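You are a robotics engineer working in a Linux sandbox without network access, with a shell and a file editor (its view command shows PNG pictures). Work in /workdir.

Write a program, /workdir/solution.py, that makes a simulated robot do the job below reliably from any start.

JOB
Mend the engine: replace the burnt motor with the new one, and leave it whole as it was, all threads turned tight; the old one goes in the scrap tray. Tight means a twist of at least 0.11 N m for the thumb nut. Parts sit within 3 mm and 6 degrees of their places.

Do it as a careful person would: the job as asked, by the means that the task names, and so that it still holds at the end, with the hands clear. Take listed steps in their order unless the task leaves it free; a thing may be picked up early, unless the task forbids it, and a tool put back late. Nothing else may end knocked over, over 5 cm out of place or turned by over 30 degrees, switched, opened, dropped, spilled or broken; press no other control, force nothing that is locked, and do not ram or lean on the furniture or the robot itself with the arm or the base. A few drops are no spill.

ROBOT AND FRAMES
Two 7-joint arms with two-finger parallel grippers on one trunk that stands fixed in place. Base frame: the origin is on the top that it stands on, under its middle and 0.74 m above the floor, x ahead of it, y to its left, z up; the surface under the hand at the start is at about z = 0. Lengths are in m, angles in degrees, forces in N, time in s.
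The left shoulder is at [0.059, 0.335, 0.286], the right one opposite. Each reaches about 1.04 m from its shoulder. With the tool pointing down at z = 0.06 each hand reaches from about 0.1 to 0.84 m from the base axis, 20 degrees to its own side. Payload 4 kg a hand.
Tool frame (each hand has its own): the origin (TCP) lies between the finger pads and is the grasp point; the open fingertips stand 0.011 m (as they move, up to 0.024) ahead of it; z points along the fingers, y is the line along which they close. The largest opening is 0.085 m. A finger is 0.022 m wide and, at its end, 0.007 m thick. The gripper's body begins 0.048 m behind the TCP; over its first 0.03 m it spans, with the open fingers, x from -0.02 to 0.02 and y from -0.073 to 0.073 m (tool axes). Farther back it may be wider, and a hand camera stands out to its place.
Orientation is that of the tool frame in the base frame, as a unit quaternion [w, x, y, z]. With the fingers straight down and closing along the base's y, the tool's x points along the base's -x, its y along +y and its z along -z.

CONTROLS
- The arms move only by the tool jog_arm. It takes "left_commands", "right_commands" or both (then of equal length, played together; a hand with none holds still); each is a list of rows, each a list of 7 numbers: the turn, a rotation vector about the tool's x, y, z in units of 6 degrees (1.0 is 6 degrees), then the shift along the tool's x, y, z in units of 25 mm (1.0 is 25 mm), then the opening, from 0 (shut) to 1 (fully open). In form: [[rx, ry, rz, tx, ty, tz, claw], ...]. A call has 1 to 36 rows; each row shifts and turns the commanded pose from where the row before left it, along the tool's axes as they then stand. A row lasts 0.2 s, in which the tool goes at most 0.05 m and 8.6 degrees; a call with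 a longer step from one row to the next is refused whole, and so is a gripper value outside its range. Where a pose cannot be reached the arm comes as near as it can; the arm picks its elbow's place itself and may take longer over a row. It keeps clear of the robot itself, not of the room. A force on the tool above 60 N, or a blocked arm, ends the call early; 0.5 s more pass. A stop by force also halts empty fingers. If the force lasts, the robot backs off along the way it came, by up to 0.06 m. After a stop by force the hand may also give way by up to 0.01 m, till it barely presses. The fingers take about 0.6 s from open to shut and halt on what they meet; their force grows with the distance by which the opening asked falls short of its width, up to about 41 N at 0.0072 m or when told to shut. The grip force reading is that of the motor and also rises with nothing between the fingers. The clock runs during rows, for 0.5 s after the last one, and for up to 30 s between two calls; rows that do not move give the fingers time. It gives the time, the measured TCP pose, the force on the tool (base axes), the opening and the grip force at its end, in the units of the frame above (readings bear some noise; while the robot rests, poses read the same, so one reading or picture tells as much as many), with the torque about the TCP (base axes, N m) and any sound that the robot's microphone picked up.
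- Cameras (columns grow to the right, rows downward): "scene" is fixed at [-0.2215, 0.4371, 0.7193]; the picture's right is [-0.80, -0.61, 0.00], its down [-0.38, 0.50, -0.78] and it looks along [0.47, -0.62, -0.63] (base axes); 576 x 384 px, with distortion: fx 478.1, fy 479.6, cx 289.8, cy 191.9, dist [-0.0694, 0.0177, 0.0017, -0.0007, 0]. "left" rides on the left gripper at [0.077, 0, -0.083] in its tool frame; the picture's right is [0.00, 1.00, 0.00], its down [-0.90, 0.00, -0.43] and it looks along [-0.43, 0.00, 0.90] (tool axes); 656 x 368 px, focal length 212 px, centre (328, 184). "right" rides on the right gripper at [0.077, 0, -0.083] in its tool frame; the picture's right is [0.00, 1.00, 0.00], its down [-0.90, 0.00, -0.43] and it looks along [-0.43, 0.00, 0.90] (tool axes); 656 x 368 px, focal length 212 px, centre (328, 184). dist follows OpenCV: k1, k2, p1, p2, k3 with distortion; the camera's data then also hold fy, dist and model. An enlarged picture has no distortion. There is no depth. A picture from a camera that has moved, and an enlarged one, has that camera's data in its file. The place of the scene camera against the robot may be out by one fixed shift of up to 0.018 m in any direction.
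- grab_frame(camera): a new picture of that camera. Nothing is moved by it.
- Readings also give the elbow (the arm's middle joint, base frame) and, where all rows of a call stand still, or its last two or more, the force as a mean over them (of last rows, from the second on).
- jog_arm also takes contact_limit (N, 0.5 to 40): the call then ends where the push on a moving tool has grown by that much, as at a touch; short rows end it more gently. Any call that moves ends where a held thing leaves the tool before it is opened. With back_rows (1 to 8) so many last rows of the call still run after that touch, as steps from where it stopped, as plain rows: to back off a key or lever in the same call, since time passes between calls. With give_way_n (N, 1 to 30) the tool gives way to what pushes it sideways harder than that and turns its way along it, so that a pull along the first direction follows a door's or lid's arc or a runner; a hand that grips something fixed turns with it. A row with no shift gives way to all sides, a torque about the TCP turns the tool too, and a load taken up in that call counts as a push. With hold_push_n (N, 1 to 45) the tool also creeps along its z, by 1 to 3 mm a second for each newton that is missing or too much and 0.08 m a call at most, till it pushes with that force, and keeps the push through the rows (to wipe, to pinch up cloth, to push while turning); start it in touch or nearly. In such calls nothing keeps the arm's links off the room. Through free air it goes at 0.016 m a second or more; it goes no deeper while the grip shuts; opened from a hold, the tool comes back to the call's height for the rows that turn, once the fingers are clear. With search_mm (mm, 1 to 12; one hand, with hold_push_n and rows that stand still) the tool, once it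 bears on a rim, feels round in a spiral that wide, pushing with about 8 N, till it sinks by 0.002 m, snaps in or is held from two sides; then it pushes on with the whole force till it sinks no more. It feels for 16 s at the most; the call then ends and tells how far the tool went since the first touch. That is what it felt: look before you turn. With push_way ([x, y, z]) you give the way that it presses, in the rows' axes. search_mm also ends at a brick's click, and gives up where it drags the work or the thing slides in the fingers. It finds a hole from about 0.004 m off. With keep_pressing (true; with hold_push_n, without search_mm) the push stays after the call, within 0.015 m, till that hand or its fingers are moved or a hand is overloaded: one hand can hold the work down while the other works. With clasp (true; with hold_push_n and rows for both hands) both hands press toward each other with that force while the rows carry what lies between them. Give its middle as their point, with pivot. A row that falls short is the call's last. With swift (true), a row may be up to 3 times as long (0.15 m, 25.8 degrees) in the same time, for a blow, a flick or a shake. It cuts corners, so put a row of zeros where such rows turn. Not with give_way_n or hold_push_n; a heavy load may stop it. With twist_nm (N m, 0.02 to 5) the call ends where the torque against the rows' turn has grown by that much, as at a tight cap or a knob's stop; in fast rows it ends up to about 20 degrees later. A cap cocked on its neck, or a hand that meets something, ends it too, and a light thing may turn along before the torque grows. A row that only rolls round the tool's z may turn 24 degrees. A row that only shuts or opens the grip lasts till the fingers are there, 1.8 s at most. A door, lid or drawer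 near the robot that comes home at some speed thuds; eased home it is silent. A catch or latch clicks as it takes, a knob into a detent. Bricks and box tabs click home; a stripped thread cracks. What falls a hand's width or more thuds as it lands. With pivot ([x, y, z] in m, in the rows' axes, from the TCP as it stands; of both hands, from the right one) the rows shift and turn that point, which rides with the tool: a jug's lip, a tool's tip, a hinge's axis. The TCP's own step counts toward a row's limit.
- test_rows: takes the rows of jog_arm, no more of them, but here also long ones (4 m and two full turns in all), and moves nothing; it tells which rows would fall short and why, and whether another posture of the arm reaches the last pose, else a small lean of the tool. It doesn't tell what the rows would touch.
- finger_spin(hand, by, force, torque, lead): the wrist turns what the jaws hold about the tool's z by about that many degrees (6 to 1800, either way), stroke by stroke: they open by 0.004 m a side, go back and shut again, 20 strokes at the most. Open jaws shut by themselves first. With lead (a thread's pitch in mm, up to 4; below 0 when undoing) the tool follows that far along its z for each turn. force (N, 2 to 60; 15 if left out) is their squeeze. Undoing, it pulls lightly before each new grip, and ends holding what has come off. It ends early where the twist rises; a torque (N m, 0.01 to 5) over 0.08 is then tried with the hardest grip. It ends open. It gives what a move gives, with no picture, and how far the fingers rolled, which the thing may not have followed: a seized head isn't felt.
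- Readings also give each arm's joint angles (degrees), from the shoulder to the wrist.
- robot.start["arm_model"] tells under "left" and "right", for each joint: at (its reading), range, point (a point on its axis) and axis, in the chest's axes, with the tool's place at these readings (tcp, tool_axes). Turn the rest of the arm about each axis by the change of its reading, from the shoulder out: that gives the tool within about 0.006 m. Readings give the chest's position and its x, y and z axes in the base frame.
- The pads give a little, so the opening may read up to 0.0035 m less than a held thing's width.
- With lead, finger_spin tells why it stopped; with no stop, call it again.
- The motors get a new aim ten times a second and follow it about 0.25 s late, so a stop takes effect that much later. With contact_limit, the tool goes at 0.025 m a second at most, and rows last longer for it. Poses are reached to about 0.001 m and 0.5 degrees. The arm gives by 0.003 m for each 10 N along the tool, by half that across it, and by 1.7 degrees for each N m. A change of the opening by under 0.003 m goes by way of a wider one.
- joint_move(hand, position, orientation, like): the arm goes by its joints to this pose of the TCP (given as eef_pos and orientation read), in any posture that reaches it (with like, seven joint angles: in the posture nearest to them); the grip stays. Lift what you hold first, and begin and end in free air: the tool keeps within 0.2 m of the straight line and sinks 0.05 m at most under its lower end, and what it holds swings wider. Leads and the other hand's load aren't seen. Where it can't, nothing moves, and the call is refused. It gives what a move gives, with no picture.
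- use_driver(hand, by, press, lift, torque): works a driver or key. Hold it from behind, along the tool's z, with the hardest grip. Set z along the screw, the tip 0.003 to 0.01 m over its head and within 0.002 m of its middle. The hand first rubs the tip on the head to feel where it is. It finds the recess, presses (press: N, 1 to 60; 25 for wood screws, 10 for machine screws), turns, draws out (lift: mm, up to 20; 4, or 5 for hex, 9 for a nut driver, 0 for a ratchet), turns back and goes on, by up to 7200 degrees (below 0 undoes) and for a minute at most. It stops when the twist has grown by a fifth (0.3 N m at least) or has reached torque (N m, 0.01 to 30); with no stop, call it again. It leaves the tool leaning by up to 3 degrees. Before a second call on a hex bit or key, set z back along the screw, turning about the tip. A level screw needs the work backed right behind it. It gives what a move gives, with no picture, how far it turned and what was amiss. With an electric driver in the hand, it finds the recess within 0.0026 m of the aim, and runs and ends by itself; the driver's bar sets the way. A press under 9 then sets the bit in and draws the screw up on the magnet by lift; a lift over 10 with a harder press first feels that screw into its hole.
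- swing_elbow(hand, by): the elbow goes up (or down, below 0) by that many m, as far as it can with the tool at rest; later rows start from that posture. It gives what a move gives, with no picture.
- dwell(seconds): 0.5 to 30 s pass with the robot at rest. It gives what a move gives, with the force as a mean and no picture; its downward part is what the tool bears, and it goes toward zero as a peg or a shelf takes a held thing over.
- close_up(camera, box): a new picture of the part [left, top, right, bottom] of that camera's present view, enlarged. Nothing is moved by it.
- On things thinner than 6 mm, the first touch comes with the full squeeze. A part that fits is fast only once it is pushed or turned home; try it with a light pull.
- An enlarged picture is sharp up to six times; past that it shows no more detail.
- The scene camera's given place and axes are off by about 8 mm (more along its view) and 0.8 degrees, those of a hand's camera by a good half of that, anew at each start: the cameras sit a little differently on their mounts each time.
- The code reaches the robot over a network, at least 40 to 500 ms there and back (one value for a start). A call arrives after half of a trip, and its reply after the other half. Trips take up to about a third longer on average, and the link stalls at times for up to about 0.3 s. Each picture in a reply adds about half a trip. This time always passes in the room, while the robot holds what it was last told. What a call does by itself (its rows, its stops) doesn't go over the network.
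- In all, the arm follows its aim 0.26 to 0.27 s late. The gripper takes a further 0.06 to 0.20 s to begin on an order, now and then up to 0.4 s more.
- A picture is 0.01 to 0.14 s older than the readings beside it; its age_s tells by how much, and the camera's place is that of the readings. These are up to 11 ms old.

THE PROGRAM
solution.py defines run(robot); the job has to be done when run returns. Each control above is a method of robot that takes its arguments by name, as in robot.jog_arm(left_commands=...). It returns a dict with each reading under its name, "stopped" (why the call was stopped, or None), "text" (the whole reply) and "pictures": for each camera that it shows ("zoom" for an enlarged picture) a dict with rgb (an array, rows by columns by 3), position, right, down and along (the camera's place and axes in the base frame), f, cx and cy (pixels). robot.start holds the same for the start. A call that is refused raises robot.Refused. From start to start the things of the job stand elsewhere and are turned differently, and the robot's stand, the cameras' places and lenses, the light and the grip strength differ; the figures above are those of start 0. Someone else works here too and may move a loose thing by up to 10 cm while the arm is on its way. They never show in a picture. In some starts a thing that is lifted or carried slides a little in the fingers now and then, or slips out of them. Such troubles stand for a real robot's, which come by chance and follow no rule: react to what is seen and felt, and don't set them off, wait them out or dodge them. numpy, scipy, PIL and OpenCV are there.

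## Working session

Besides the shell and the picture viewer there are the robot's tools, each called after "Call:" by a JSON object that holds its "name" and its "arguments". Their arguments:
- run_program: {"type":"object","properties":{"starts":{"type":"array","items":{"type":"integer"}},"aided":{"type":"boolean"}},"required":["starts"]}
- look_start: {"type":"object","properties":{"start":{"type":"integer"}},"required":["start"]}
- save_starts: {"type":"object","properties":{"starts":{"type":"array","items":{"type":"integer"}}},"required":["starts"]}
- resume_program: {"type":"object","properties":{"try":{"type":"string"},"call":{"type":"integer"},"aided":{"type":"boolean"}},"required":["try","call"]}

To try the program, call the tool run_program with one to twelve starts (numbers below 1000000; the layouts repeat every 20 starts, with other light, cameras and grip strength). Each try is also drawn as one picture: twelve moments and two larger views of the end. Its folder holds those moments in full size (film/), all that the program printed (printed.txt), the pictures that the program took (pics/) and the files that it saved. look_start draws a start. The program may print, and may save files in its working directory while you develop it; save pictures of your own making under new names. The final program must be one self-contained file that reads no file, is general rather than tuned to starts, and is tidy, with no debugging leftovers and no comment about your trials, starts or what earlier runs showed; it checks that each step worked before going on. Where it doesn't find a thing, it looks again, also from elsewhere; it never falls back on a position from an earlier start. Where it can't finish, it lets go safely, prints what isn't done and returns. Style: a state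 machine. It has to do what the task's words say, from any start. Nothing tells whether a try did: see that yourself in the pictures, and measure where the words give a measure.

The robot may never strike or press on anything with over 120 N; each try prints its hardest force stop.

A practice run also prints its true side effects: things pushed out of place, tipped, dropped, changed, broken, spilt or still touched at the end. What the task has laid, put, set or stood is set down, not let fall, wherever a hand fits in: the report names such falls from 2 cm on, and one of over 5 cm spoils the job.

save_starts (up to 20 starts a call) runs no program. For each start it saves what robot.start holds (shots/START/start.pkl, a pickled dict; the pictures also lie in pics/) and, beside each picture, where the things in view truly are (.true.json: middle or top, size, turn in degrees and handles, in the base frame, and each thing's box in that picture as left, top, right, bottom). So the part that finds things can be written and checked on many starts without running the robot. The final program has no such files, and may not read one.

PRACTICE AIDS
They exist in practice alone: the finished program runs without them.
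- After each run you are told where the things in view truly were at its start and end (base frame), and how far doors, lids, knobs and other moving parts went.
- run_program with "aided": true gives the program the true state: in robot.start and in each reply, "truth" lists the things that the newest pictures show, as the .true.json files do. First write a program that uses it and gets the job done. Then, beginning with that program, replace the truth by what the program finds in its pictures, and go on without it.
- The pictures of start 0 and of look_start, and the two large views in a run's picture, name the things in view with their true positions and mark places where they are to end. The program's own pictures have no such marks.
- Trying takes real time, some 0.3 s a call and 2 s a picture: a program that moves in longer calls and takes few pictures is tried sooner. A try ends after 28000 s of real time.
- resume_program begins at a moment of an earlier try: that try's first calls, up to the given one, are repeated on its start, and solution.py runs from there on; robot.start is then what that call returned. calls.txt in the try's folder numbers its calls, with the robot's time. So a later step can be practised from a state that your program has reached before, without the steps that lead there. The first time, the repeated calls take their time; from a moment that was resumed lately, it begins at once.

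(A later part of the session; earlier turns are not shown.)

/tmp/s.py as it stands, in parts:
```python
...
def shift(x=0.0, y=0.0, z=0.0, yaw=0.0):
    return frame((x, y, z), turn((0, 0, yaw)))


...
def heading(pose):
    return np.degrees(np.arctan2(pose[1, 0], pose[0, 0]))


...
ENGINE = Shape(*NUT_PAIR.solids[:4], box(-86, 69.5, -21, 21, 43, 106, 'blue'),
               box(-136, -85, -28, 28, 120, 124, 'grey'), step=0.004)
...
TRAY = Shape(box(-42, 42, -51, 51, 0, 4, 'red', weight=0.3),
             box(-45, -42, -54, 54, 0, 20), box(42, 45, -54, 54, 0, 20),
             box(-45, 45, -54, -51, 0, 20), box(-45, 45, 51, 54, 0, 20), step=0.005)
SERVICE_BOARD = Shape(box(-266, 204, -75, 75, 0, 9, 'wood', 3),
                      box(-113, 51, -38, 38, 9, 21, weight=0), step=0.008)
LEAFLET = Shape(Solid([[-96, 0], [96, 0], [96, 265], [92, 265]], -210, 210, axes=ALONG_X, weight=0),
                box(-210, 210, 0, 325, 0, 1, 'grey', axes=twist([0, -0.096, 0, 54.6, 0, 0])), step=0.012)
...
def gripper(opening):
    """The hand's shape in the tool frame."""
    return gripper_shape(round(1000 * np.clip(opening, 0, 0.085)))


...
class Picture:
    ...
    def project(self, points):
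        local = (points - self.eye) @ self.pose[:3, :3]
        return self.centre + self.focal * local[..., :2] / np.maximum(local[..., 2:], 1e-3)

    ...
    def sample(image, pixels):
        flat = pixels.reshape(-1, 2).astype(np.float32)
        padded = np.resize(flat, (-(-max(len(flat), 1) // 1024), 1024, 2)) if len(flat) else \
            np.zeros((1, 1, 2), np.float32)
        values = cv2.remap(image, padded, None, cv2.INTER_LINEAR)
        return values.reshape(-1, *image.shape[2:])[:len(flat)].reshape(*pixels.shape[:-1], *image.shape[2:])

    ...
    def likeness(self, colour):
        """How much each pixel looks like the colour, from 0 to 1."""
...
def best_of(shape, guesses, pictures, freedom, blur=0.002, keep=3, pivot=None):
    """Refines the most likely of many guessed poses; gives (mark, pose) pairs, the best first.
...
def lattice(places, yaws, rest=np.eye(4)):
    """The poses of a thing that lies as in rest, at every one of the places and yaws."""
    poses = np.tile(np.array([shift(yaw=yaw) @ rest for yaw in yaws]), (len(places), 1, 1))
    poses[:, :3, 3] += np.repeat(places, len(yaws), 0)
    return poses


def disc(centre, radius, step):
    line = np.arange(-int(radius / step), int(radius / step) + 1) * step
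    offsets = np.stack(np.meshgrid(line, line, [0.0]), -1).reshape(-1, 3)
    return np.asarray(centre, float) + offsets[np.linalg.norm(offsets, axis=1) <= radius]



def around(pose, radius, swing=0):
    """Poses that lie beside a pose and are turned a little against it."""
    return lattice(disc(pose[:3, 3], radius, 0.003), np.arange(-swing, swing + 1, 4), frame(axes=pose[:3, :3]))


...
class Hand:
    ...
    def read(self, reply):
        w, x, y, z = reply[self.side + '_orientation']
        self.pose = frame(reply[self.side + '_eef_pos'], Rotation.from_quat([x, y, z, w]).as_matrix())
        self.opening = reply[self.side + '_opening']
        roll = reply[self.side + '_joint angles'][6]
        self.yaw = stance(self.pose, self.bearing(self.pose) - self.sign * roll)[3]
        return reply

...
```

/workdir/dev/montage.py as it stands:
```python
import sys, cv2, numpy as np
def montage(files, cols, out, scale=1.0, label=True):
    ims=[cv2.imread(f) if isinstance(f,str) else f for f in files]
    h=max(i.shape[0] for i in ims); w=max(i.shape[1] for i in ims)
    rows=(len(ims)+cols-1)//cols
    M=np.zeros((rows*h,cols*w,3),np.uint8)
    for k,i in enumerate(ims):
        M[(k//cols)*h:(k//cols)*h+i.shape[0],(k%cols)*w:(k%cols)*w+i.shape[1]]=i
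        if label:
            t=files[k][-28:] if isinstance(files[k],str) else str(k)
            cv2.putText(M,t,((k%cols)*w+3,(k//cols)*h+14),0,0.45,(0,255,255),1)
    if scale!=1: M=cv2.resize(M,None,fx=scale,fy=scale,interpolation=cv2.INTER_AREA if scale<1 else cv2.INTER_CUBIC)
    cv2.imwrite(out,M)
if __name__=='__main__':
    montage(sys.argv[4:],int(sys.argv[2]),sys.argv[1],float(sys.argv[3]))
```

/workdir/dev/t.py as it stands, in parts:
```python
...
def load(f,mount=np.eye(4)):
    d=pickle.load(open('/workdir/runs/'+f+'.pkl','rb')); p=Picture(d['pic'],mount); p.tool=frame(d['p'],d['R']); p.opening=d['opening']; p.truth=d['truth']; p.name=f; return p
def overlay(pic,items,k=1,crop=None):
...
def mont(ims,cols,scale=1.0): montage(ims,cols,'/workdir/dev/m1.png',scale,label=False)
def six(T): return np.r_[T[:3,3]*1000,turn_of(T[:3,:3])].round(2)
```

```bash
        angle = tilt(step) / 2 if part in self.nuts else np.linalg.norm(turn_of(step[:3, :3]))
        return np.hypot(*step[:2, 3]) < 0.0024 and abs(step[2, 3]) < 0.0017 and angle < 4

    def on_engine(self, part):
        if part.pose is None or part is self.held:
            return False
        x, y, z = carry(inverse(self.chassis.pose), part.middle())
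        return -0.14 < x < 0.08 and abs(y) < 0.035 and z > 0.04

    def scrapped(self):
        if self.burnt.pose is None or self.burnt is self.held:
            return False
        x, y, z = carry(inverse(self.tray.pose), self.burnt.middle())
        return abs(x) < 0.03 and abs(y) < 0.04 and z < 0.022

    def move_engine(self, pose):
        for part in (self.burnt, *self.stack):
            if self.on_engine(part):
                part.pose = pose @ inverse(self.chassis.pose) @ part.pose
        self.chassis.pose = pose

    @staticmethod
    def gap(shapes, others):
        return min(min(gap_between(shape, pose, others), shape.lowest(pose)) for shape, pose in shapes)

    def hand_room(self, tool, opening, others):
        return self.gap([(gripper(opening), tool), (CAMERA_HOUSINGS, tool)], others)

    def room(self, tool):
        """The gap round the hand, with its load, at a pose."""
        others = self.others()
        least = self.hand_room(tool, max(self.hand.opening, self.hand.width), others)
        if self.held:
            least = min(least, self.gap([(self.held.shape, tool @ inverse(self.hold.tool))], others))
        return least

    def route(self, goal):
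        """The poses of the shortest clear way to a tool pose."""
        start = self.hand.pose
        margin = min(CLEAR, self.room(start), self.room(goal)) - 0.002
        direct = self.hand.course([goal])
        halfway = direct[len(direct) // 2][:3, :3]
        lowest = max(start[2, 3], goal[2, 3])
        gates = [None, *product((0.2, 0.28, 0.36), (0.1, 0.25, 0.38, 0.5))]
        routes = [[goal]]
        for gate, level in product(gates, [lowest] + [z for z in (0.14, 0.2, 0.27, 0.38) if z > lowest]):
            middle = [frame((*gate, level), halfway)] if gate else []
            ups = [[raised(end, level - end[2, 3])] if level > end[2, 3] + 0.005 else [] for end in (start, goal)]
            routes.append([*ups[0], *middle, *ups[1], goal])
            if gate:
                routes.append([*middle, goal])
        routes.sort(key=lambda poses: np.linalg.norm(np.diff([p[:3, 3] for p in [start, *poses]], axis=0), axis=1).sum())
        for poses in routes:
            course = self.hand.course(poses, 0.02)
            if all(self.hand.in_range(pose) for pose in course[2:]) and \
                    all(self.room(pose) >= margin for pose in course[3::6] + course):
                return poses
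        raise Trouble('there is no clear way for the hand')

    @staticmethod
    def hover(tool):
        """The pose from which the hand looks at a part and goes in."""
        return tool @ shift(z=-np.clip(0.135 - tool[2, 3], 0.045, 0.085))

    def usable(self, tool, width, others, margin):
        """Whether the open hand can come to a pose and go away from it."""
        hover = self.hover(tool)
        return self.hand.wound(tool) < 166 and self.hand.in_range(tool) and self.hand.in_range(hover) and all(
            self.hand_room(tool + (hover - tool) * share, width + SPREAD, others) >= margin
            for share in (0, 0.25, 0.5, 0.75, 1))

    def free_holds(self, part, pose, dearest=np.inf, margin=0.0012):
        """The holds for which there is room, the most useful first."""
        others = self.others(part)
        for cost, hold in part.holds(pose):
            if cost > dearest:
                return
            tool, lying = pose @ hold.tool, part.setting(hold.tool)[2]
            if self.hand_room(lying @ hold.tool, hold.width, []) >= margin and \
                    self.usable(tool, hold.width, others + [(part.shape, pose)], margin) and \
                    self.hand_room(tool, hold.width, others) >= margin - 0.002:
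                yield hold

    def bare(self, part, pose):
        """Whether the table looked bare where the part would lie."""
        picture = self.spare_room
        points = carry(pose, part.shape.points[::3]) * (1, 1, 0)
        pixels = picture.project(points + 0.015 * unit(points - points.mean(0)))
        slopes = picture.sample(picture.slopes(1.4), pixels)
        return (picture.shows(pixels) & (picture.sample(picture.likeness('grey'), pixels) > 0.5)
                & (slopes[:, 0] + slopes[:, 2] < 0.1)).all()

    def free_places(self):
        """Poses on the table at which the held part can be let go and well taken up again."""
        part, hold, others = self.held, self.hold, self.others()
        _, rest, lying = part.setting(hold.tool)
        margin = min(0.0012, self.hand_room(lying @ hold.tool, hold.width + SPREAD, []) - 0.0005)
        spot = carry(self.board.pose, part.spot) * (1, 1, 0)
        places = sorted(disc(spot, 0.2, 0.015), key=lambda place: np.linalg.norm(place - spot))
        for place, yaw in product(places, (0, 180, 90, -90)):
            site = shift(*place, yaw=heading(self.board.pose) + yaw)
            if self.bare(part, site @ rest) and gap_between(part.shape, site @ rest, others) >= 0.02 and \
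                    self.usable(site @ lying @ hold.tool, hold.width, others, margin) and \
                    any(self.free_holds(part, site @ rest, 99 + max(tilt(rest) - 40, 0))):
                yield site @ lying
E
cat > src/g_sight.py <<'E'


# ----------------------------------------------------------------- looking

SURE, LIKELY = 0.36, 0.15      # marks from which a match is believed, or worth a closer look


class Worker:
    """The left hand at the bench: it travels, looks and measures."""

    def __init__(self, robot):
        self.hand = Hand(robot, 'left')
        self.bench = Bench(self.hand)
        self.lens = Picture(robot.grab_frame(camera='left')['pictures']['left'])
        self.camera = inverse(self.hand.pose) @ self.lens.given
        self.mount = np.eye(4)
        self.searches = []

    def back_off(self):
        """Rises till the hand and its load stand clear of everything."""
        heights = np.arange(0, 0.15, 0.005)
        rooms = []
        for height in heights:
            rooms.append(min(self.bench.room(raised(self.hand.pose, height)), CLEAR))
            if rooms[-1] == CLEAR:
                break
        if np.argmax(rooms):
            goal = raised(self.hand.pose, heights[np.argmax(rooms)])
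            if self.hand.go(goal, step=0.005, contact_limit=7):
                raise Trouble('the hand was held back as it rose')

    def travel(self, goal, width=None):
        self.back_off()
        if width is not None:
            self.hand.width = min(width, WIDEST)
        self.hand.reach(*self.bench.route(goal))

    def look(self, points, margin=0.015):
        """A picture of the part of the view that holds the points."""
        self.lens.pose = self.hand.pose @ self.camera @ self.mount
        size, pixels = self.lens.size, self.lens.project(points)
        margin *= self.lens.pixels_per_metre(points.mean(0))
        low, high = np.clip([pixels.min(0) - margin, pixels.max(0) + margin], 0, size)
        span = size * np.clip(((high - low) / size).max(), 0.2, 1)
        corner = np.clip((low + high - span) / 2, 0, size - span)
        reply = self.hand.call('close_up', camera='left', box=[round(v) for v in (*corner, *corner + span)])
        self.hand.read(reply)
        return Picture(reply['pictures']['zoom'], self.mount, [(gripper(self.hand.opening), self.hand.pose)])

    def look_at(self, thing, margin=0.015):
        return self.look(carry(thing.pose, thing.shape.points), margin)

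    def viewpoint(self, point, heights, eyes=()):
        """The nearest tool pose from which a point is seen, and not as from any of the eyes."""
        bench, hand = self.bench, self.hand
        others, choices = bench.others(), []
        top = np.r_[point[:2], max(point[2], bench.floor(point[None])[0] + 0.005)]
        for yaw, height, ahead, aside in product(range(0, 360, 45), heights, (0, -0.04, 0.04), (0.05, -0.05)):
            tool = shift(*point, yaw=heading(bench.board.pose) + yaw) @ pointing((ahead, aside, height), 0)
            swing = abs(stance(tool, hand.bearing(tool))[3] - hand.yaw)
            cost = apart(tool, hand.pose)[0] + 0.001 * swing + 3 * height + 2 * abs(ahead) + 0.05 * (yaw % 180 > 0)
            choices.append((cost, tool))
        for _, tool in sorted(choices, key=lambda choice: choice[0]):
            eye = carry(tool, self.camera[:3, 3])
            if hand.in_range(tool) and hand.wound(tool) < 166 and \
                    all(unit(eye - point) @ unit(other - point) < 0.91 for other in eyes) and \
                    not any(shape.hides(pose, top[None], eye)[0] for shape, pose in others) and \
                    bench.hand_room(tool, WIDEST, others) >= CLEAR:
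                return tool
        return None

    def two_views(self, points, margin=0.015):
        middle, pictures = (points.min(0) + points.max(0)) / 2, []
        for _ in range(2):
            tool = self.viewpoint(middle, (0.11, 0.15, 0.2, 0.26), [picture.eye for picture in pictures])
            if tool is None:
                raise Trouble('there is no place to look from')
            self.travel(tool, WIDEST)
            pictures.append(self.look(points, margin))
        return pictures

    def fits(self, thing, guesses, pictures, freedom, **options):
        """The best matches of a thing to the pictures, as (mark, pose) pairs."""
        for picture in pictures:
            picture.blockers = picture.own_blockers + self.bench.others(thing)
        return best_of(thing.shape, guesses, pictures, freedom, **options) or [(0.0, None)]

    def confirm(self, thing, pictures, freedom=FLAT, radius=0.018):
        """Measures a thing close to where it is taken to be; tells whether it is there."""
        guesses = [thing.pose[None], around(thing.pose, radius, 0 if thing.shape is NUT else 4)]
        mark, pose = self.fits(thing, guesses, pictures, freedom, keep=2)[0]
        if mark >= SURE:
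            self.place(thing, pose)
        return mark >= SURE

    def place(self, thing, pose):
        if thing is self.bench.chassis:
            self.bench.move_engine(pose)
        else:
            thing.pose = pose

    def guesses(self, thing, places):
        """Every way in which a thing may lie at these places or hang on the studs."""
        bench = self.bench
        places = np.c_[places[:, :2], bench.floor(places, thing)]
        yaws = np.arange(0, 360, np.clip(np.degrees(0.0045 / thing.shape.radius), 3, 12))
        guesses = [lattice(places[places[:, 2] < 0.13], yaws, rest) for rest in thing.rests]
        if isinstance(thing, Part) and len(places):
            homes = [bench.home(part) for part in (bench.burnt, *bench.stack) if part.shape is thing.shape]
            hanging = [raised(home, z) for home in homes for z in np.arange(0, STUD_TIP + 0.003 - home[2, 3], 0.003)
                       if np.linalg.norm(places[:, :2] - thing.middle(home)[:2], axis=1).min() < 0.02]
            guesses.append(np.array(hanging))
        return guesses

    def sightings(self, thing, picture, centre, radius):
        """Poses at which a picture seems to show a thing, the most likely first."""
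        places = disc(centre, radius, 0.004)
        places[:, 2] = self.bench.floor(places, thing) + 0.012
        picture.blockers = picture.own_blockers + self.bench.others(thing)
        places = places[picture.clear(places)]
        tinted = places[picture.sample(picture.likeness(thing.colour), picture.project(places)) > 0.4]
        if not len(tinted):
            return []
        places = places[cKDTree(tinted[:, :2]).query(places[:, :2])[0] < 0.022]
        found = self.fits(thing, self.guesses(thing, places), [picture], FLAT, blur=0.003, keep=4)
        return [pose for mark, pose in found if mark >= LIKELY]

    def inspect(self, thing, pose):
        """Takes a close look at a sighting from two sides; tells whether it is the thing."""
        pictures = self.two_views(carry(pose, thing.shape.points), 0.025)
        guesses = self.guesses(thing, disc(thing.middle(pose), 0.015, 0.003))
        mark, pose = self.fits(thing, guesses, pictures, FREE, keep=4)[0]
        if mark < SURE:
            return False
        if getattr(thing, 'reversible', False):
            pose = min(pose, pose @ shift(yaw=180), key=lambda way: apart(way, thing.last)[1])
        thing.pose = self.levelled(thing, pose, pictures)
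        return True

    def levelled(self, thing, pose, pictures):
        """The pose laid flat on what is under it, if it nearly lies so."""
        rest = max(thing.rests, key=lambda rest: rest[2, :3] @ pose[2, :3])
        middle = thing.middle(pose)
        flat = shift(*middle[:2], self.bench.floor(middle[None], thing)[0], heading(pose @ inverse(rest))) @ rest
        distance, angle = apart(pose, flat)
        return refine(thing.shape, flat, pictures, FLAT, 0.001) if distance < 0.0025 and angle < 5 else pose

    def find(self, thing):
        """Searches round the place where a thing was last, and then all over the bench."""
        last = thing.middle(thing.last)
        lookouts = carry(self.bench.board.pose, [(-0.15, 0, 0), (0.1, 0, 0), (-0.35, 0.15, 0), (-0.43, 0.35, 0)])
        checked = []
        for centre in [last * (1, 1, 0), *sorted(lookouts, key=lambda place: np.linalg.norm(place - last))]:
            eyes = [eye for place, eye in self.searches if np.linalg.norm(place - centre) < 0.05]
            tool = self.viewpoint(centre, (0.24, 0.3, 0.36), eyes)
            if tool is None:
                continue
            self.travel(tool, WIDEST)
            picture = self.look(disc(centre, 0.15, 0.03))
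            self.searches.append((centre, picture.eye))
            for pose in self.sightings(thing, picture, centre, 0.2)[:4]:
                if all(np.linalg.norm(thing.middle(pose) - place) > 0.015 for place in checked):
                    checked.append(thing.middle(pose))
                    if self.inspect(thing, pose):
                        self.searches.clear()
                        return
        raise Trouble(f'the {thing.name} is not to be seen')

    def check_hold(self):
        """Measures how the held part sits in the fingers; tells whether it has stayed put."""
        part, hold, hand = self.bench.held, self.bench.hold, self.hand
        part.pose = hand.pose @ inverse(hold.tool)
        picture = self.look_at(part, 0.012)
        pads = hand.pose @ shift(z=0.014)
        slides = [shift(x, 0, z) for x, z in product(np.arange(-0.012, 0.013, 0.002), np.arange(-0.004, 0.015, 0.002))]
        guesses = [part.pose[None]] + [pads @ np.array(slides) @ twist([0, 0, 0, 0, pitch, 0]) @ inverse(pads) @ part.pose
                                       for pitch in (0, -5, 5, -10, 10, -17, 17, -25, 25, -35, 35)]
        mark, pose = self.fits(part, guesses, [picture], (3, 0.4, 3, 0.5, 5, 0.7), keep=1, pivot=pads)[0]
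        step = inverse(pads) @ pose @ inverse(part.pose) @ pads if mark >= SURE else np.eye(4)
        angle = np.linalg.norm(turn_of(step[:3, :3]))
        stayed = np.linalg.norm(step[:3, 3]) < 0.0015 and angle < (4 if part.shape is NUT else 2)
        if stayed:
            pose = refine(part.shape, part.pose, [picture], (0.7, 0.1, 0.1, 0.1, 0.2, 0.1), 0.001, pads)
        part.pose = pose
        self.bench.hold = hold._replace(tool=inverse(pose) @ hand.pose, ready=hold.ready and mark >= SURE and angle < 10)
        return stayed
E
cat > src/h_job.py <<'E'


# ----------------------------------------------------------- state machine

TIGHT = 0.18           # N m, with a margin over what the job asks for
STROKE = 340           # how far the wrist turns a nut before it takes a new grip
MOST_VISITS = 8        # to one state, for one part


class State(Enum):
    SURVEY = auto()
    PLAN = auto()
    FIND = auto()
    MEASURE = auto()
    UNSCREW = auto()
    PICK = auto()
    LAY_ASIDE = auto()
    SCRAP = auto()
    FIT = auto()
    SCREW_DOWN = auto()
    TIGHTEN = auto()
    CHECK = auto()
    RECOVER = auto()
    GIVE_UP = auto()
    DONE = auto()


class Job(Worker):
    """Each state has a method of its name, which gives the next state."""

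    def __init__(self, robot):
        super().__init__(robot)
        self.idle_hand = Hand(robot, 'right')
        self.part = None
        self.surveyed = False
        self.engine_measured = True
        self.visits = Counter()
        self.shunned = []

    def run(self):
        state = State.SURVEY
        while state is not State.DONE:
            state = self.step(state)

    def step(self, state):
        self.visits[state, self.part] += 1
        if self.visits[state, self.part] > MOST_VISITS and state not in (State.PLAN, State.GIVE_UP):
            state = State.GIVE_UP
        try:
            return getattr(self, state.name.lower())()
        except Trouble as trouble:
            print(f'{state.name}{", " + self.part.name if self.part else ""}: {trouble}')
            return State.RECOVER

    def survey(self):
        """Clears the right hand away, finds the things and learns how the camera sits."""
        bench, hand = self.bench, self.hand
        for arm, goal in ((self.idle_hand, pointing((0.38, -0.5, 0.38), 90)), (hand, self.overview_pose())):
            arm.reach(raised(arm.pose, max(0.38 - arm.pose[2, 3], 0)), goal)
        self.mount = np.eye(4)
        overview = self.look(disc((0.3, 0, 0), 0.3, 0.1))
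        engine = self.sight_engine(overview)
        self.sight_leaflet(overview)
        pictures, seen = [], []
        for place, yaw in (((0, 0.05, 0.18), -90), ((-0.05, 0.05, 0.28), 0), ((0, -0.04, 0.18), 90),
                           ((-0.05, -0.02, 0.17), 0), ((-0.02, 0, 0.27), -90)):
            hand.reach(engine @ pointing(place, yaw))
            picture = self.look(carry(engine, NUT_TOPS), 0.035)
            mark, pose = best_of(NUT_PAIR, [around(engine, 0.021, 4)], [picture], (10, 10, 10, 1, 1, 3))[0]
            if mark >= SURE:
                pictures.append(picture)
                seen.append(picture.project(carry(pose, NUT_TOPS)))
        if len(pictures) < 4:
            raise Trouble('the thumb nuts are not seen well enough')
        self.mount, bench.chassis.pose = calibrate(pictures, seen, engine)
        for part in (bench.burnt, *bench.stack[1:]):
            part.pose = bench.home(part)
        overview.pose = overview.given @ self.mount
        self.sight_leaflet(overview)
        bench.board.pose = bench.chassis.pose
        if not self.confirm(bench.board, [overview], radius=0.06):
            raise Trouble('the service board is not to be seen')
        bench.wall.pose = bench.board.pose
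        bench.motor.last = bench.board.pose @ shift(-0.18)
        bench.tray.pose = bench.board.pose @ shift(0.149, 0, 0.009)
        if not self.confirm(bench.tray, [overview]):
            bench.tray.lose()
        self.travel(bench.board.pose @ pointing((-0.46, 0.27, 0.26), 0))
        bench.spare_room = self.look(disc(carry(bench.board.pose, (-0.45, 0.3, 0)), 0.21, 0.03))
        self.surveyed = True
        return State.PLAN

    def overview_pose(self):
        """A high pose to look over the bench from; another one at each visit."""
        x, y = ((0.25, 0.03), (0.23, -0.08), (0.27, 0.12))[(self.visits[State.SURVEY, None] - 1) % 3]
        return pointing((x, y, 0.36), 180)

    @staticmethod
    def sight_engine(picture):
        places = disc((0.2, 0, 0.106), 0.25, 0.005)
        blue = picture.sample(picture.likeness('blue'), picture.project(places)) > 0.5
        guesses = lattice(places[blue] * (1, 1, 0), range(0, 360, 4))
        found = best_of(ENGINE, [guesses], [picture], (5, 5, 5, 1, 1, 4), 0.003, 4)
        if not found or found[0][0] < SURE:
            raise Trouble('the engine is not to be seen')
        return shift(*found[0][1][:2, 3], 0, heading(found[0][1]))

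    def sight_leaflet(self, picture):
        guesses = lattice(disc((0.45, 0, 0), 0.17, 0.008), range(-126, -53, 2))
        found = best_of(LEAFLET, [guesses], [picture], (10, 10, 1, 0.3, 0.3, 3), 0.006, 4)
        if not found or found[0][0] < LIKELY:
            raise Trouble('the leaflet is not to be seen')
        self.bench.leaflet.pose = found[0][1]

    def in_place(self, part):
        return part.tight if part in self.bench.nuts else self.bench.at_home(part)

    def due(self):
        """The part that is next to go to its final place."""
        bench = self.bench
        if not bench.scrapped():
            return bench.burnt
        return next((part for part in bench.stack if not self.in_place(part)), None)

    def plan(self):
        bench = self.bench
        if not self.surveyed:
            return State.SURVEY
        lost = [thing for thing in bench.things if thing.pose is None and thing is not bench.motor]
        if lost:
            self.part = bench.held or lost[0]
            return State.LAY_ASIDE if bench.held else State.FIND
        due = self.due()
        covers = [part for part in bench.stack if due and bench.on_engine(part) and part.level > due.level
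                  and (due is not bench.burnt or bench.on_engine(due))]
        self.part = bench.held or max(covers[::-1], key=lambda part: part.level, default=due)
        if bench.held:
            if bench.held is not due or covers or not bench.hold.ready:
                return State.LAY_ASIDE
            return State.SCRAP if due is bench.burnt else State.FIT
        if self.part is None:
            return State.CHECK
        if self.part.pose is None:
            return State.FIND
        if self.part in bench.nuts and self.part.turns > 0:
            return State.UNSCREW if covers else State.SCREW_DOWN
        if not covers and due is not bench.burnt and not self.engine_measured:
            return State.MEASURE
        return State.PICK

    def find(self):
        self.search(self.part)
        return State.PLAN

    def measure(self):
        """Measures the chassis, and the part that has just been put on it."""
        bench, part = self.bench, self.part
        span = carry(bench.chassis.pose, [(-0.075, -0.03, 0.043), (0.075, 0.03, 0.043), *NUT_TOPS])
        pictures = self.two_views(span, 0.005)
        if not self.confirm(bench.chassis, pictures, (2, 2, 0.2, 0.1, 0.1, 2), 0.009):
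            raise Trouble('the chassis is not where it was')
        self.engine_measured = True
        if bench.on_engine(part) and not self.confirm(part, pictures, (3, 3, 3, 2, 3, 4), 0.009):
            part.lose()
        return State.PLAN

    def come_over(self, part, tool, width):
        """Brings the open hand in front of a part and looks whether it is still there."""
        self.travel(self.bench.hover(tool), width + SPREAD)
        if not self.confirm(part, [self.look_at(part)]):
            part.lose()
            raise Trouble('it is not where it was')

    def go_round(self, part, tool):
        """Takes the open fingers to both sides of a part."""
        if self.hand.go(tool, step=0.005, contact_limit=6):
            self.shunned.append(tool)
            part.lose()
            raise Trouble('the fingers met something on the way in')
        self.hand.settle(tool, 0.001)

    def pick(self):
        bench, hand, part = self.bench, self.hand, self.part
        before = part.pose
        hold = self.choose_hold(part)
        self.come_over(part, part.pose @ hold.tool, hold.width)
        if apart(before, part.pose)[0] > 0.005:
            return State.PLAN
        tool = part.pose @ hold.tool
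        self.go_round(part, tool)
        hand.grip(0)
        if abs(hand.opening + 0.001 - hold.width) > 0.0035:
            hand.grip(hold.width + SPREAD)
            part.lose()
            raise Trouble('the fingers did not close on it')
        x, _, z = (inverse(tool) @ hand.pose)[:3, 3]
        self.engine_measured &= not bench.on_engine(part)
        bench.held, bench.hold = part, hold._replace(tool=hold.tool @ shift(x, 0, z))
        self.back_off()
        self.check_grip()
        return State.PLAN

    def choose_hold(self, part):
        for margin in (0.0012, -0.004):
            for hold in self.bench.free_holds(part, part.pose, margin=margin):
                tool = part.pose @ hold.tool
                if not self.is_shunned(tool) and self.hand.can_reach(self.bench.hover(tool), tool):
                    return hold
        part.lose()
        raise Trouble('there is no way to take hold of it')

    def is_shunned(self, tool):
        """Whether the hand has been stopped twice on its way to this pose."""
        return sum(apart(tool, other)[0] < 0.004 and apart(tool, other)[1] < 8 for other in self.shunned) > 1

    def check_grip(self):
        if self.hand.opening < 0.5 * self.bench.hold.width:
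            raise Trouble('it has slipped out of the fingers')

    def bring(self, pose):
        """Carries the held part to a pose; tells whether it still sits as it did."""
        self.travel(pose @ self.bench.hold.tool)
        self.check_grip()
        return self.check_hold()

    def let_go(self):
        bench, hand = self.bench, self.hand
        bench.held.pose = hand.pose @ inverse(bench.hold.tool)
        hand.grip(hand.opening + SPREAD)
        bench.held = None

    def set_down(self, places):
        """Sets the held part down at the first of the places that the arm can reach."""
        bench, hand, part = self.bench, self.hand, self.part
        pose = next((pose for pose in places if not self.is_shunned(pose @ bench.hold.tool) and hand.can_reach(
            bench.hover(pose @ bench.hold.tool), pose @ bench.hold.tool)), None)
        if pose is None:
            raise Trouble('there is no place to set it down')
        if not self.bring(raised(pose, 0.035)):
            return State.PLAN
        tool = pose @ bench.hold.tool
        touched = hand.go(raised(tool, 0.006), step=0.005, contact_limit=5) or \
            hand.go(raised(tool, -0.012), step=0.002, contact_limit=4)
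        self.check_grip()
        if not touched or hand.pose[2, 3] > tool[2, 3] + 0.008:
            self.shunned.append(tool)
            raise Trouble('it did not come down on what was to bear it')
        self.let_go()
        part.pose = part.settled(part.pose, bench.floor(part.middle()[None], part)[0])
        self.travel(bench.hover(hand.pose))
        if not self.confirm(part, [self.look_at(part)]):
            part.lose()
        return State.PLAN

    def lay_aside(self):
        return self.set_down(self.bench.free_places())

    def scrap(self):
        bench = self.bench
        places = [bench.tray.pose @ shift(0, 0, 0.004, yaw) @ bench.burnt.rests[0] for yaw in (0, 180)]
        return self.set_down(pose for pose in places if self.hand.wound(pose @ bench.hold.tool) < 166)

    def fit(self):
        """Lowers the held part over the studs, or into the motor's seat."""
        bench, hand, part = self.bench, self.hand, self.part
        seat, play = bench.home(part), 0.001
        if part in bench.nuts:
            wound_up = hand.bearing(seat @ bench.hold.tool) + STROKE / 2
            seat = raised(seat, Nut.TURNS * PITCH) @ shift(yaw=wound_up - heading(seat @ bench.hold.tool))
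            play = 0.0017
        above = raised(seat, STUD_TIP + 0.014 - seat[2, 3])
        if not self.bring(above):
            return State.PLAN
        self.engine_measured = False
        tool = seat @ bench.hold.tool
        start = raised(tool, 0.008) if part is bench.motor else raised(above, -0.009) @ bench.hold.tool
        if not hand.go(start, step=0.005, contact_limit=5):
            hand.settle(start)
        if not self.lower(tool[2, 3], play):
            bench.hold = bench.hold._replace(ready=self.visits[State.FIT, part] % 2 == 1)
            raise Trouble('it does not go down to its seat')
        if part in bench.nuts:
            bench.held, part.pose, part.turns = None, seat, 0.0
            part.turns += hand.roll(STROKE, 15, PITCH, twist_nm=0.08, hold_push_n=3) / 360 + 0.01
            return State.SCREW_DOWN
        self.let_go()
        return State.MEASURE

    def lower(self, height, play):
        """Lowers the load to a height, feeling for the way where it catches."""
        hand = self.hand
        for _ in range(4):
            hand.go(raised(hand.pose, height - 0.004 - hand.pose[2, 3]), step=0.003, contact_limit=5)
            caught = hand.pose[2, 3]
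            if caught > height + play:
                hand.feel_in()
            self.check_grip()
            if hand.pose[2, 3] < height + (2 * play if caught - hand.pose[2, 3] < 0.0005 else play):
                return True
        return False

    def over_nut(self, nut, wind):
        """The tool pose for turning a nut on its stud, with the wrist wound by an angle."""
        lift = max(Nut.TURNS - nut.turns, 0) * PITCH
        place = (*nut.pose[:2, 3], nut.home[2, 3] + lift + 0.002 + fingertip(0.022))
        return pointing(place, self.hand.bearing(pointing(place, 0)) + wind)

    def take_nut(self, nut, wind):
        """Takes a new grip on a nut that is on its stud."""
        hand = self.hand
        if apart(hand.pose, self.over_nut(nut, wind))[0] > 0.008:
            self.come_over(nut, self.over_nut(nut, wind), 0.022)
            if hand.go(self.over_nut(nut, wind), step=0.005, contact_limit=6):
                raise Trouble('the fingers met something on the way in')
        else:
            hand.grip(0.031)
            hand.roll(hand.yaw - hand.bearing(hand.pose) - wind, 22)
        hand.settle(self.over_nut(nut, wind), 0.001)
        hand.grip(0.015)
        if not 0.0185 < hand.opening < 0.025:
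            hand.grip(0.038)
            nut.lose()
            nut.turns = 0.0
            raise Trouble('the fingers did not close on it')

    def unscrew(self):
        bench, hand, nut = self.bench, self.hand, self.part
        self.engine_measured = nut.tight = False
        for _ in range(12):
            self.take_nut(nut, -STROKE / 2)
            turns = nut.turns - hand.roll(-STROKE, 20, PITCH) / 360
            nut.turns = max(turns, 0.01)
            if turns < -0.2:
                hand.grip(0)
                gripped = hand.pose
                if not hand.go(raised(gripped, 0.008), step=0.0012, contact_limit=3.5):
                    foot = nut.home[2, 3] + Nut.TURNS * PITCH
                    nut.pose, nut.turns = shift(*gripped[:2, 3], foot, heading(gripped)), 0.0
                    bench.held, bench.hold = nut, Hold(inverse(nut.pose) @ gripped, 0.022, True)
                    self.back_off()
                    self.check_grip()
                    return State.PLAN
        raise Trouble('it does not come off')

    def screw_down(self):
        hand, nut = self.hand, self.part
        stops = 0
        while nut.turns < Nut.TURNS + 3:
            self.take_nut(nut, STROKE / 2)
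            press = {'hold_push_n': 3} if nut.turns < 1.5 else {}
            angle = hand.roll(STROKE, 15, PITCH, twist_nm=0.08, **press)
            nut.turns += angle / 360
            if angle < STROKE - 10:
                stops += 1
                if nut.turns > Nut.TURNS - 0.4:
                    return State.TIGHTEN
                if stops > 3:
                    print(f'The {nut.name} binds before it is down.')
                    return State.UNSCREW
        print(f'The {nut.name} does not come down.')
        nut.turns = 0.01
        return State.UNSCREW

    def tighten(self):
        nut = self.part
        nut.turns = Nut.TURNS
        self.take_nut(nut, 60)
        if not any(self.hand.tighten(TIGHT) for _ in range(3)):
            raise Trouble('it does not get tight')
        self.hand.grip(0.038)
        nut.pose, nut.tight = self.bench.home(nut), True
        return State.MEASURE

    def check(self):
        """Looks over the finished engine and the tray, and takes the hand away."""
        bench = self.bench
        for things in ((bench.body, *bench.nuts), (bench.tray, bench.burnt)):
            pictures = self.two_views(np.vstack([carry(thing.pose, thing.shape.points) for thing in things]), 0.005)
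            for thing in things:
                if not self.confirm(thing, pictures):
                    thing.lose()
                    raise Trouble(f'the {thing.name} is not where it was')
        if self.due():
            return State.PLAN
        self.travel(raised(self.hand.pose, max(0.3 - self.hand.pose[2, 3], 0)))
        print('The engine is mended, both nuts are tight and the burnt motor is in the scrap tray.')
        return State.DONE

    def recover(self):
        """Finds out whether the part is still held, and gets the hand clear."""
        bench, hand = self.bench, self.hand
        hand.grip(hand.width)
        if bench.held and hand.opening < 0.5 * bench.hold.width:
            bench.held.pose = hand.pose @ inverse(bench.hold.tool)
            bench.held.lose()
            bench.held, self.engine_measured = None, False
        elif not bench.held and hand.width < hand.opening - 0.002:
            hand.grip(hand.opening + SPREAD)
        if not bench.held and self.surveyed:
            hand.go(bench.hover(hand.pose), step=0.005, contact_limit=7)
        self.back_off()
        return State.PLAN

    def give_up(self):
        """Sets down what is held, takes the hand away and tells what is left to do."""
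        bench, hand = self.bench, self.hand
        for action in (self.lay_aside, self.lay_aside, self.put_straight_down):
            try:
                if bench.held:
                    action()
            except Trouble as trouble:
                print(trouble)
        try:
            hand.grip(hand.opening + SPREAD)
            hand.go(raised(hand.pose, max(0.25 - hand.pose[2, 3], 0)), step=0.005, contact_limit=7)
        except Trouble as trouble:
            print(trouble)
        if not self.surveyed:
            print('Not done: nothing has been changed.')
            return State.DONE
        if bench.tray.pose is None or not bench.scrapped():
            print('Not done: the burnt motor is not known to be in the scrap tray.')
        for part in bench.stack:
            if not self.in_place(part):
                print(f'Not done: the {part.name} is not known to be fitted.')
        return State.DONE

    def put_straight_down(self):
        self.hand.go(raised(self.hand.pose, -self.hand.pose[2, 3]), step=0.004, contact_limit=5)
        self.let_go()


def run(robot):
    Job(robot).run()
E
python3 - <<'E'
def sub(f,a,b):
    s=open(f).read(); assert a in s,(f,a); open(f,'w').write(s.replace(a,b,1))
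sub('/workdir/src/g_sight.py','def find(self, thing):','def search(self, thing):')
sub('/workdir/src/g_sight.py','''        rest = max(thing.rests, key=lambda rest: rest[2, :3] @ pose[2, :3])
        middle = thing.middle(pose)
        flat = shift(*middle[:2], self.bench.floor(middle[None], thing)[0], heading(pose @ inverse(rest))) @ rest
''','''        flat = thing.settled(pose, self.bench.floor(thing.middle(pose)[None], thing)[0])
''')
sub('/workdir/src/f_bench.py','''    def lose(self):''','''    def settled(self, pose, level):
        """The pose on a level that is nearest to a pose and in which the thing lies still."""
        rest = max(self.rests, key=lambda rest: rest[2, :3] @ pose[2, :3])
        return shift(*self.middle(pose)[:2], level, heading(pose @ inverse(rest))) @ rest

    def lose(self):''')
E
cat src/*.py > /tmp/s.py; cd /tmp; time python3 -c "import s"; wc s.py
```

```text
 1614  8744 75603 s.py
real	0m0.655s
user	0m0.673s
sys	0m0.061s
```

```bash
cd /workdir; wc -l src/*; python3 -m pyflakes /tmp/s.py 2>&1 | head; python3 - <<'E'
exec(open('/workdir/dev/t.py').read())
ims=[]
for s in (12,2,6,19):
    picture=load(f'007_start{s}/cal0'); picture.blockers=[(gripper(picture.opening),picture.tool)]
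    t=time.time()
    places = disc((0.2, 0, 0.106), 0.25, 0.005)
    blue = picture.sample(picture.likeness('blue'), picture.project(places)) > 0.5
    guesses = lattice(places[blue] * (1, 1, 0), range(0, 360, 4))
    f = best_of(ENGINE, [guesses], [picture], (5, 5, 5, 1, 1, 4), 0.003, 4)
    print(s,len(guesses),[(round(m,2),six(p)[[0,1,2,5]]) for m,p in f[:4]],time.time()-t); t=time.time()
    guesses = lattice(disc((0.45, 0, 0), 0.17, 0.008), range(-126, -53, 2))
    g = best_of(LEAFLET, [guesses], [picture], (10, 10, 1, 0.3, 0.3, 3), 0.006, 4)
    print(s,len(guesses),[(round(m,2),six(p)[[0,1,2,5]]) for m,p in g[:4]],time.time()-t,[(x['centre'],x['yaw']) for x in picture.truth if 'leaflet' in x['name']])
    E=shift(*f[0][1][:2,3],0,heading(f[0][1]))
    b=best_of(SERVICE_BOARD,[around(E,0.06,4)],[picture],(4,4,.3,.3,.3,4),keep=2); tr=best_of(TRAY,[around(E@shift(.149,0,.009),0.018,4)],[picture],(4,4,.3,.3,.3,4),keep=2)
    print([(round(m,2),six(p)[[0,1,2,5]]) for m,p in b[:2]+tr[:2]])
    ims.append(overlay(picture,[(ENGINE,f[0][1]),(LEAFLET,g[0][1]),(SERVICE_BOARD,b[0][1]),(TRAY,tr[0][1])],1.5))
mont(ims,2)
E
```

```text
   81 src/a_geometry.py
  165 src/b_shapes.py
   85 src/c_parts.py
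  265 src/d_vision.py
  140 src/e_hand.py
  260 src/f_bench.py
  184 src/g_sight.py
  434 src/h_job.py
 1614 total
python3.13: No module named pyflakes
12 33930 [(0.77, array([178.29, -77.1 ,   0.51, -90.39])), (0.35, array([178.12, -73.68,   2.55,  89.59])), (0.23, array([ 163.2 ,  -72.2 ,    8.33, -108.63])), (0.18, array([188.46, -77.28,  -2.87, -78.15]))] 0.6082329750061035
12 52725 [(0.72, array([468.41,  -9.3 ,  -0.07, -93.25])), (0.56, array([467.25, -26.87,   0.03, -93.38])), (0.55, array([456.24, -14.75,  -0.03, -97.81])), (0.37, array([474.91, 110.38,   0.08, -93.07]))] 0.7080245018005371 [([0.465, -0.019, 0.133], -93.0)]
[(0.66, array([178.13, -77.05,   0.31, -90.38])), (0.65, array([178.13, -75.62,  -0.03, -90.38])), (0.6, array([ 177.29, -225.66,    9.03,  -90.45])), (0.48, array([ 185.94, -225.82,    9.05,  -91.38]))]
2 29880 [(0.79, array([179.44, -80.36,   2.85, -89.9 ])), (0.36, array([179.2 , -77.66,   4.41,  90.04])), (0.22, array([ 163.81,  -77.88,    5.66, -107.86])), (0.15, array([ 194.74,  -84.63,   -0.62, -109.63]))] 0.49324631690979004
2 52725 [(0.64, array([ 476.39,   -3.17,    0.04, -106.79])), (0.55, array([ 470.88,  -21.18,    0.14, -106.87])), (0.44, array([ 453.06,  -11.82,    0.16, -102.79])), (0.41, array([ 453.7 ,   -2.24,    0.36, -113.51]))] 0.7160115242004395 [([0.469, -0.014, 0.133], -107.0)]
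[(0.62, array([178.55, -78.66,   0.05, -89.93])), (0.61, array([178.55, -78.28,   0.02, -89.94])), (0.57, array([ 179.46, -230.59,    9.08,  -89.91])), (0.57, array([ 179.46, -230.7 ,    9.04,  -89.93]))]
6 25200 [(0.69, array([177.06, -78.53,  -1.55, -90.5 ])), (0.69, array([177.04, -79.14,  -1.62, -90.5 ])), (0.3, array([177.15, -75.88,   7.2 ,  89.42])), (0.22, array([ 164.5 ,  -75.99,    3.97, -107.79]))] 0.45477986335754395
6 52725 [(0.73, array([458.1 , -92.9 ,   0.34, -86.8 ])), (0.73, array([457.96, -92.91,   0.43, -86.73])), (0.51, array([350.22, -18.14,  -0.11, -90.05])), (0.3, array([ 355.24, -106.45,    0.01,  -92.44]))] 0.7747070789337158 [([0.462, -0.096, 0.133], -87.0)]
[(0.56, array([177.84, -79.91,  -0.38, -90.05])), (0.56, array([177.83, -79.59,  -0.36, -90.05])), (0.58, array([ 176.79, -223.8 ,    8.98,  -91.09])), (0.58, array([ 176.83, -224.1 ,    8.96,  -91.37]))]
19 34470 [(0.86, array([177.88,  22.16,   0.34, -90.41])), (0.86, array([177.88,  21.97,   0.5 , -90.46])), (0.26, array([194.31,  23.86,   1.17, -71.69])), (0.25, array([ 162.07,   24.48,   -0.31, -110.92]))] 0.5599126815795898
19 52725 [(0.64, array([409.78,  60.85,   0.02, -89.14])), (0.53, array([351.25,  72.1 ,  -0.07, -90.57])), (0.31, array([ 444.59,   41.42,    0.03, -104.89])), (0.18, array([386.77, 107.35,   0.07, -67.6 ]))] 0.6940748691558838 [([0.41, 0.05, 0.133], -89.0)]
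[(0.6, array([177.7 ,  21.42,  -0.09, -90.47])), (0.39, array([177.5 ,  -4.63,  -0.04, -90.47])), (0.78, array([ 176.99, -127.38,    9.02,  -90.2 ])), (0.65, array([ 185.27, -127.48,    9.07,  -90.56]))]
```

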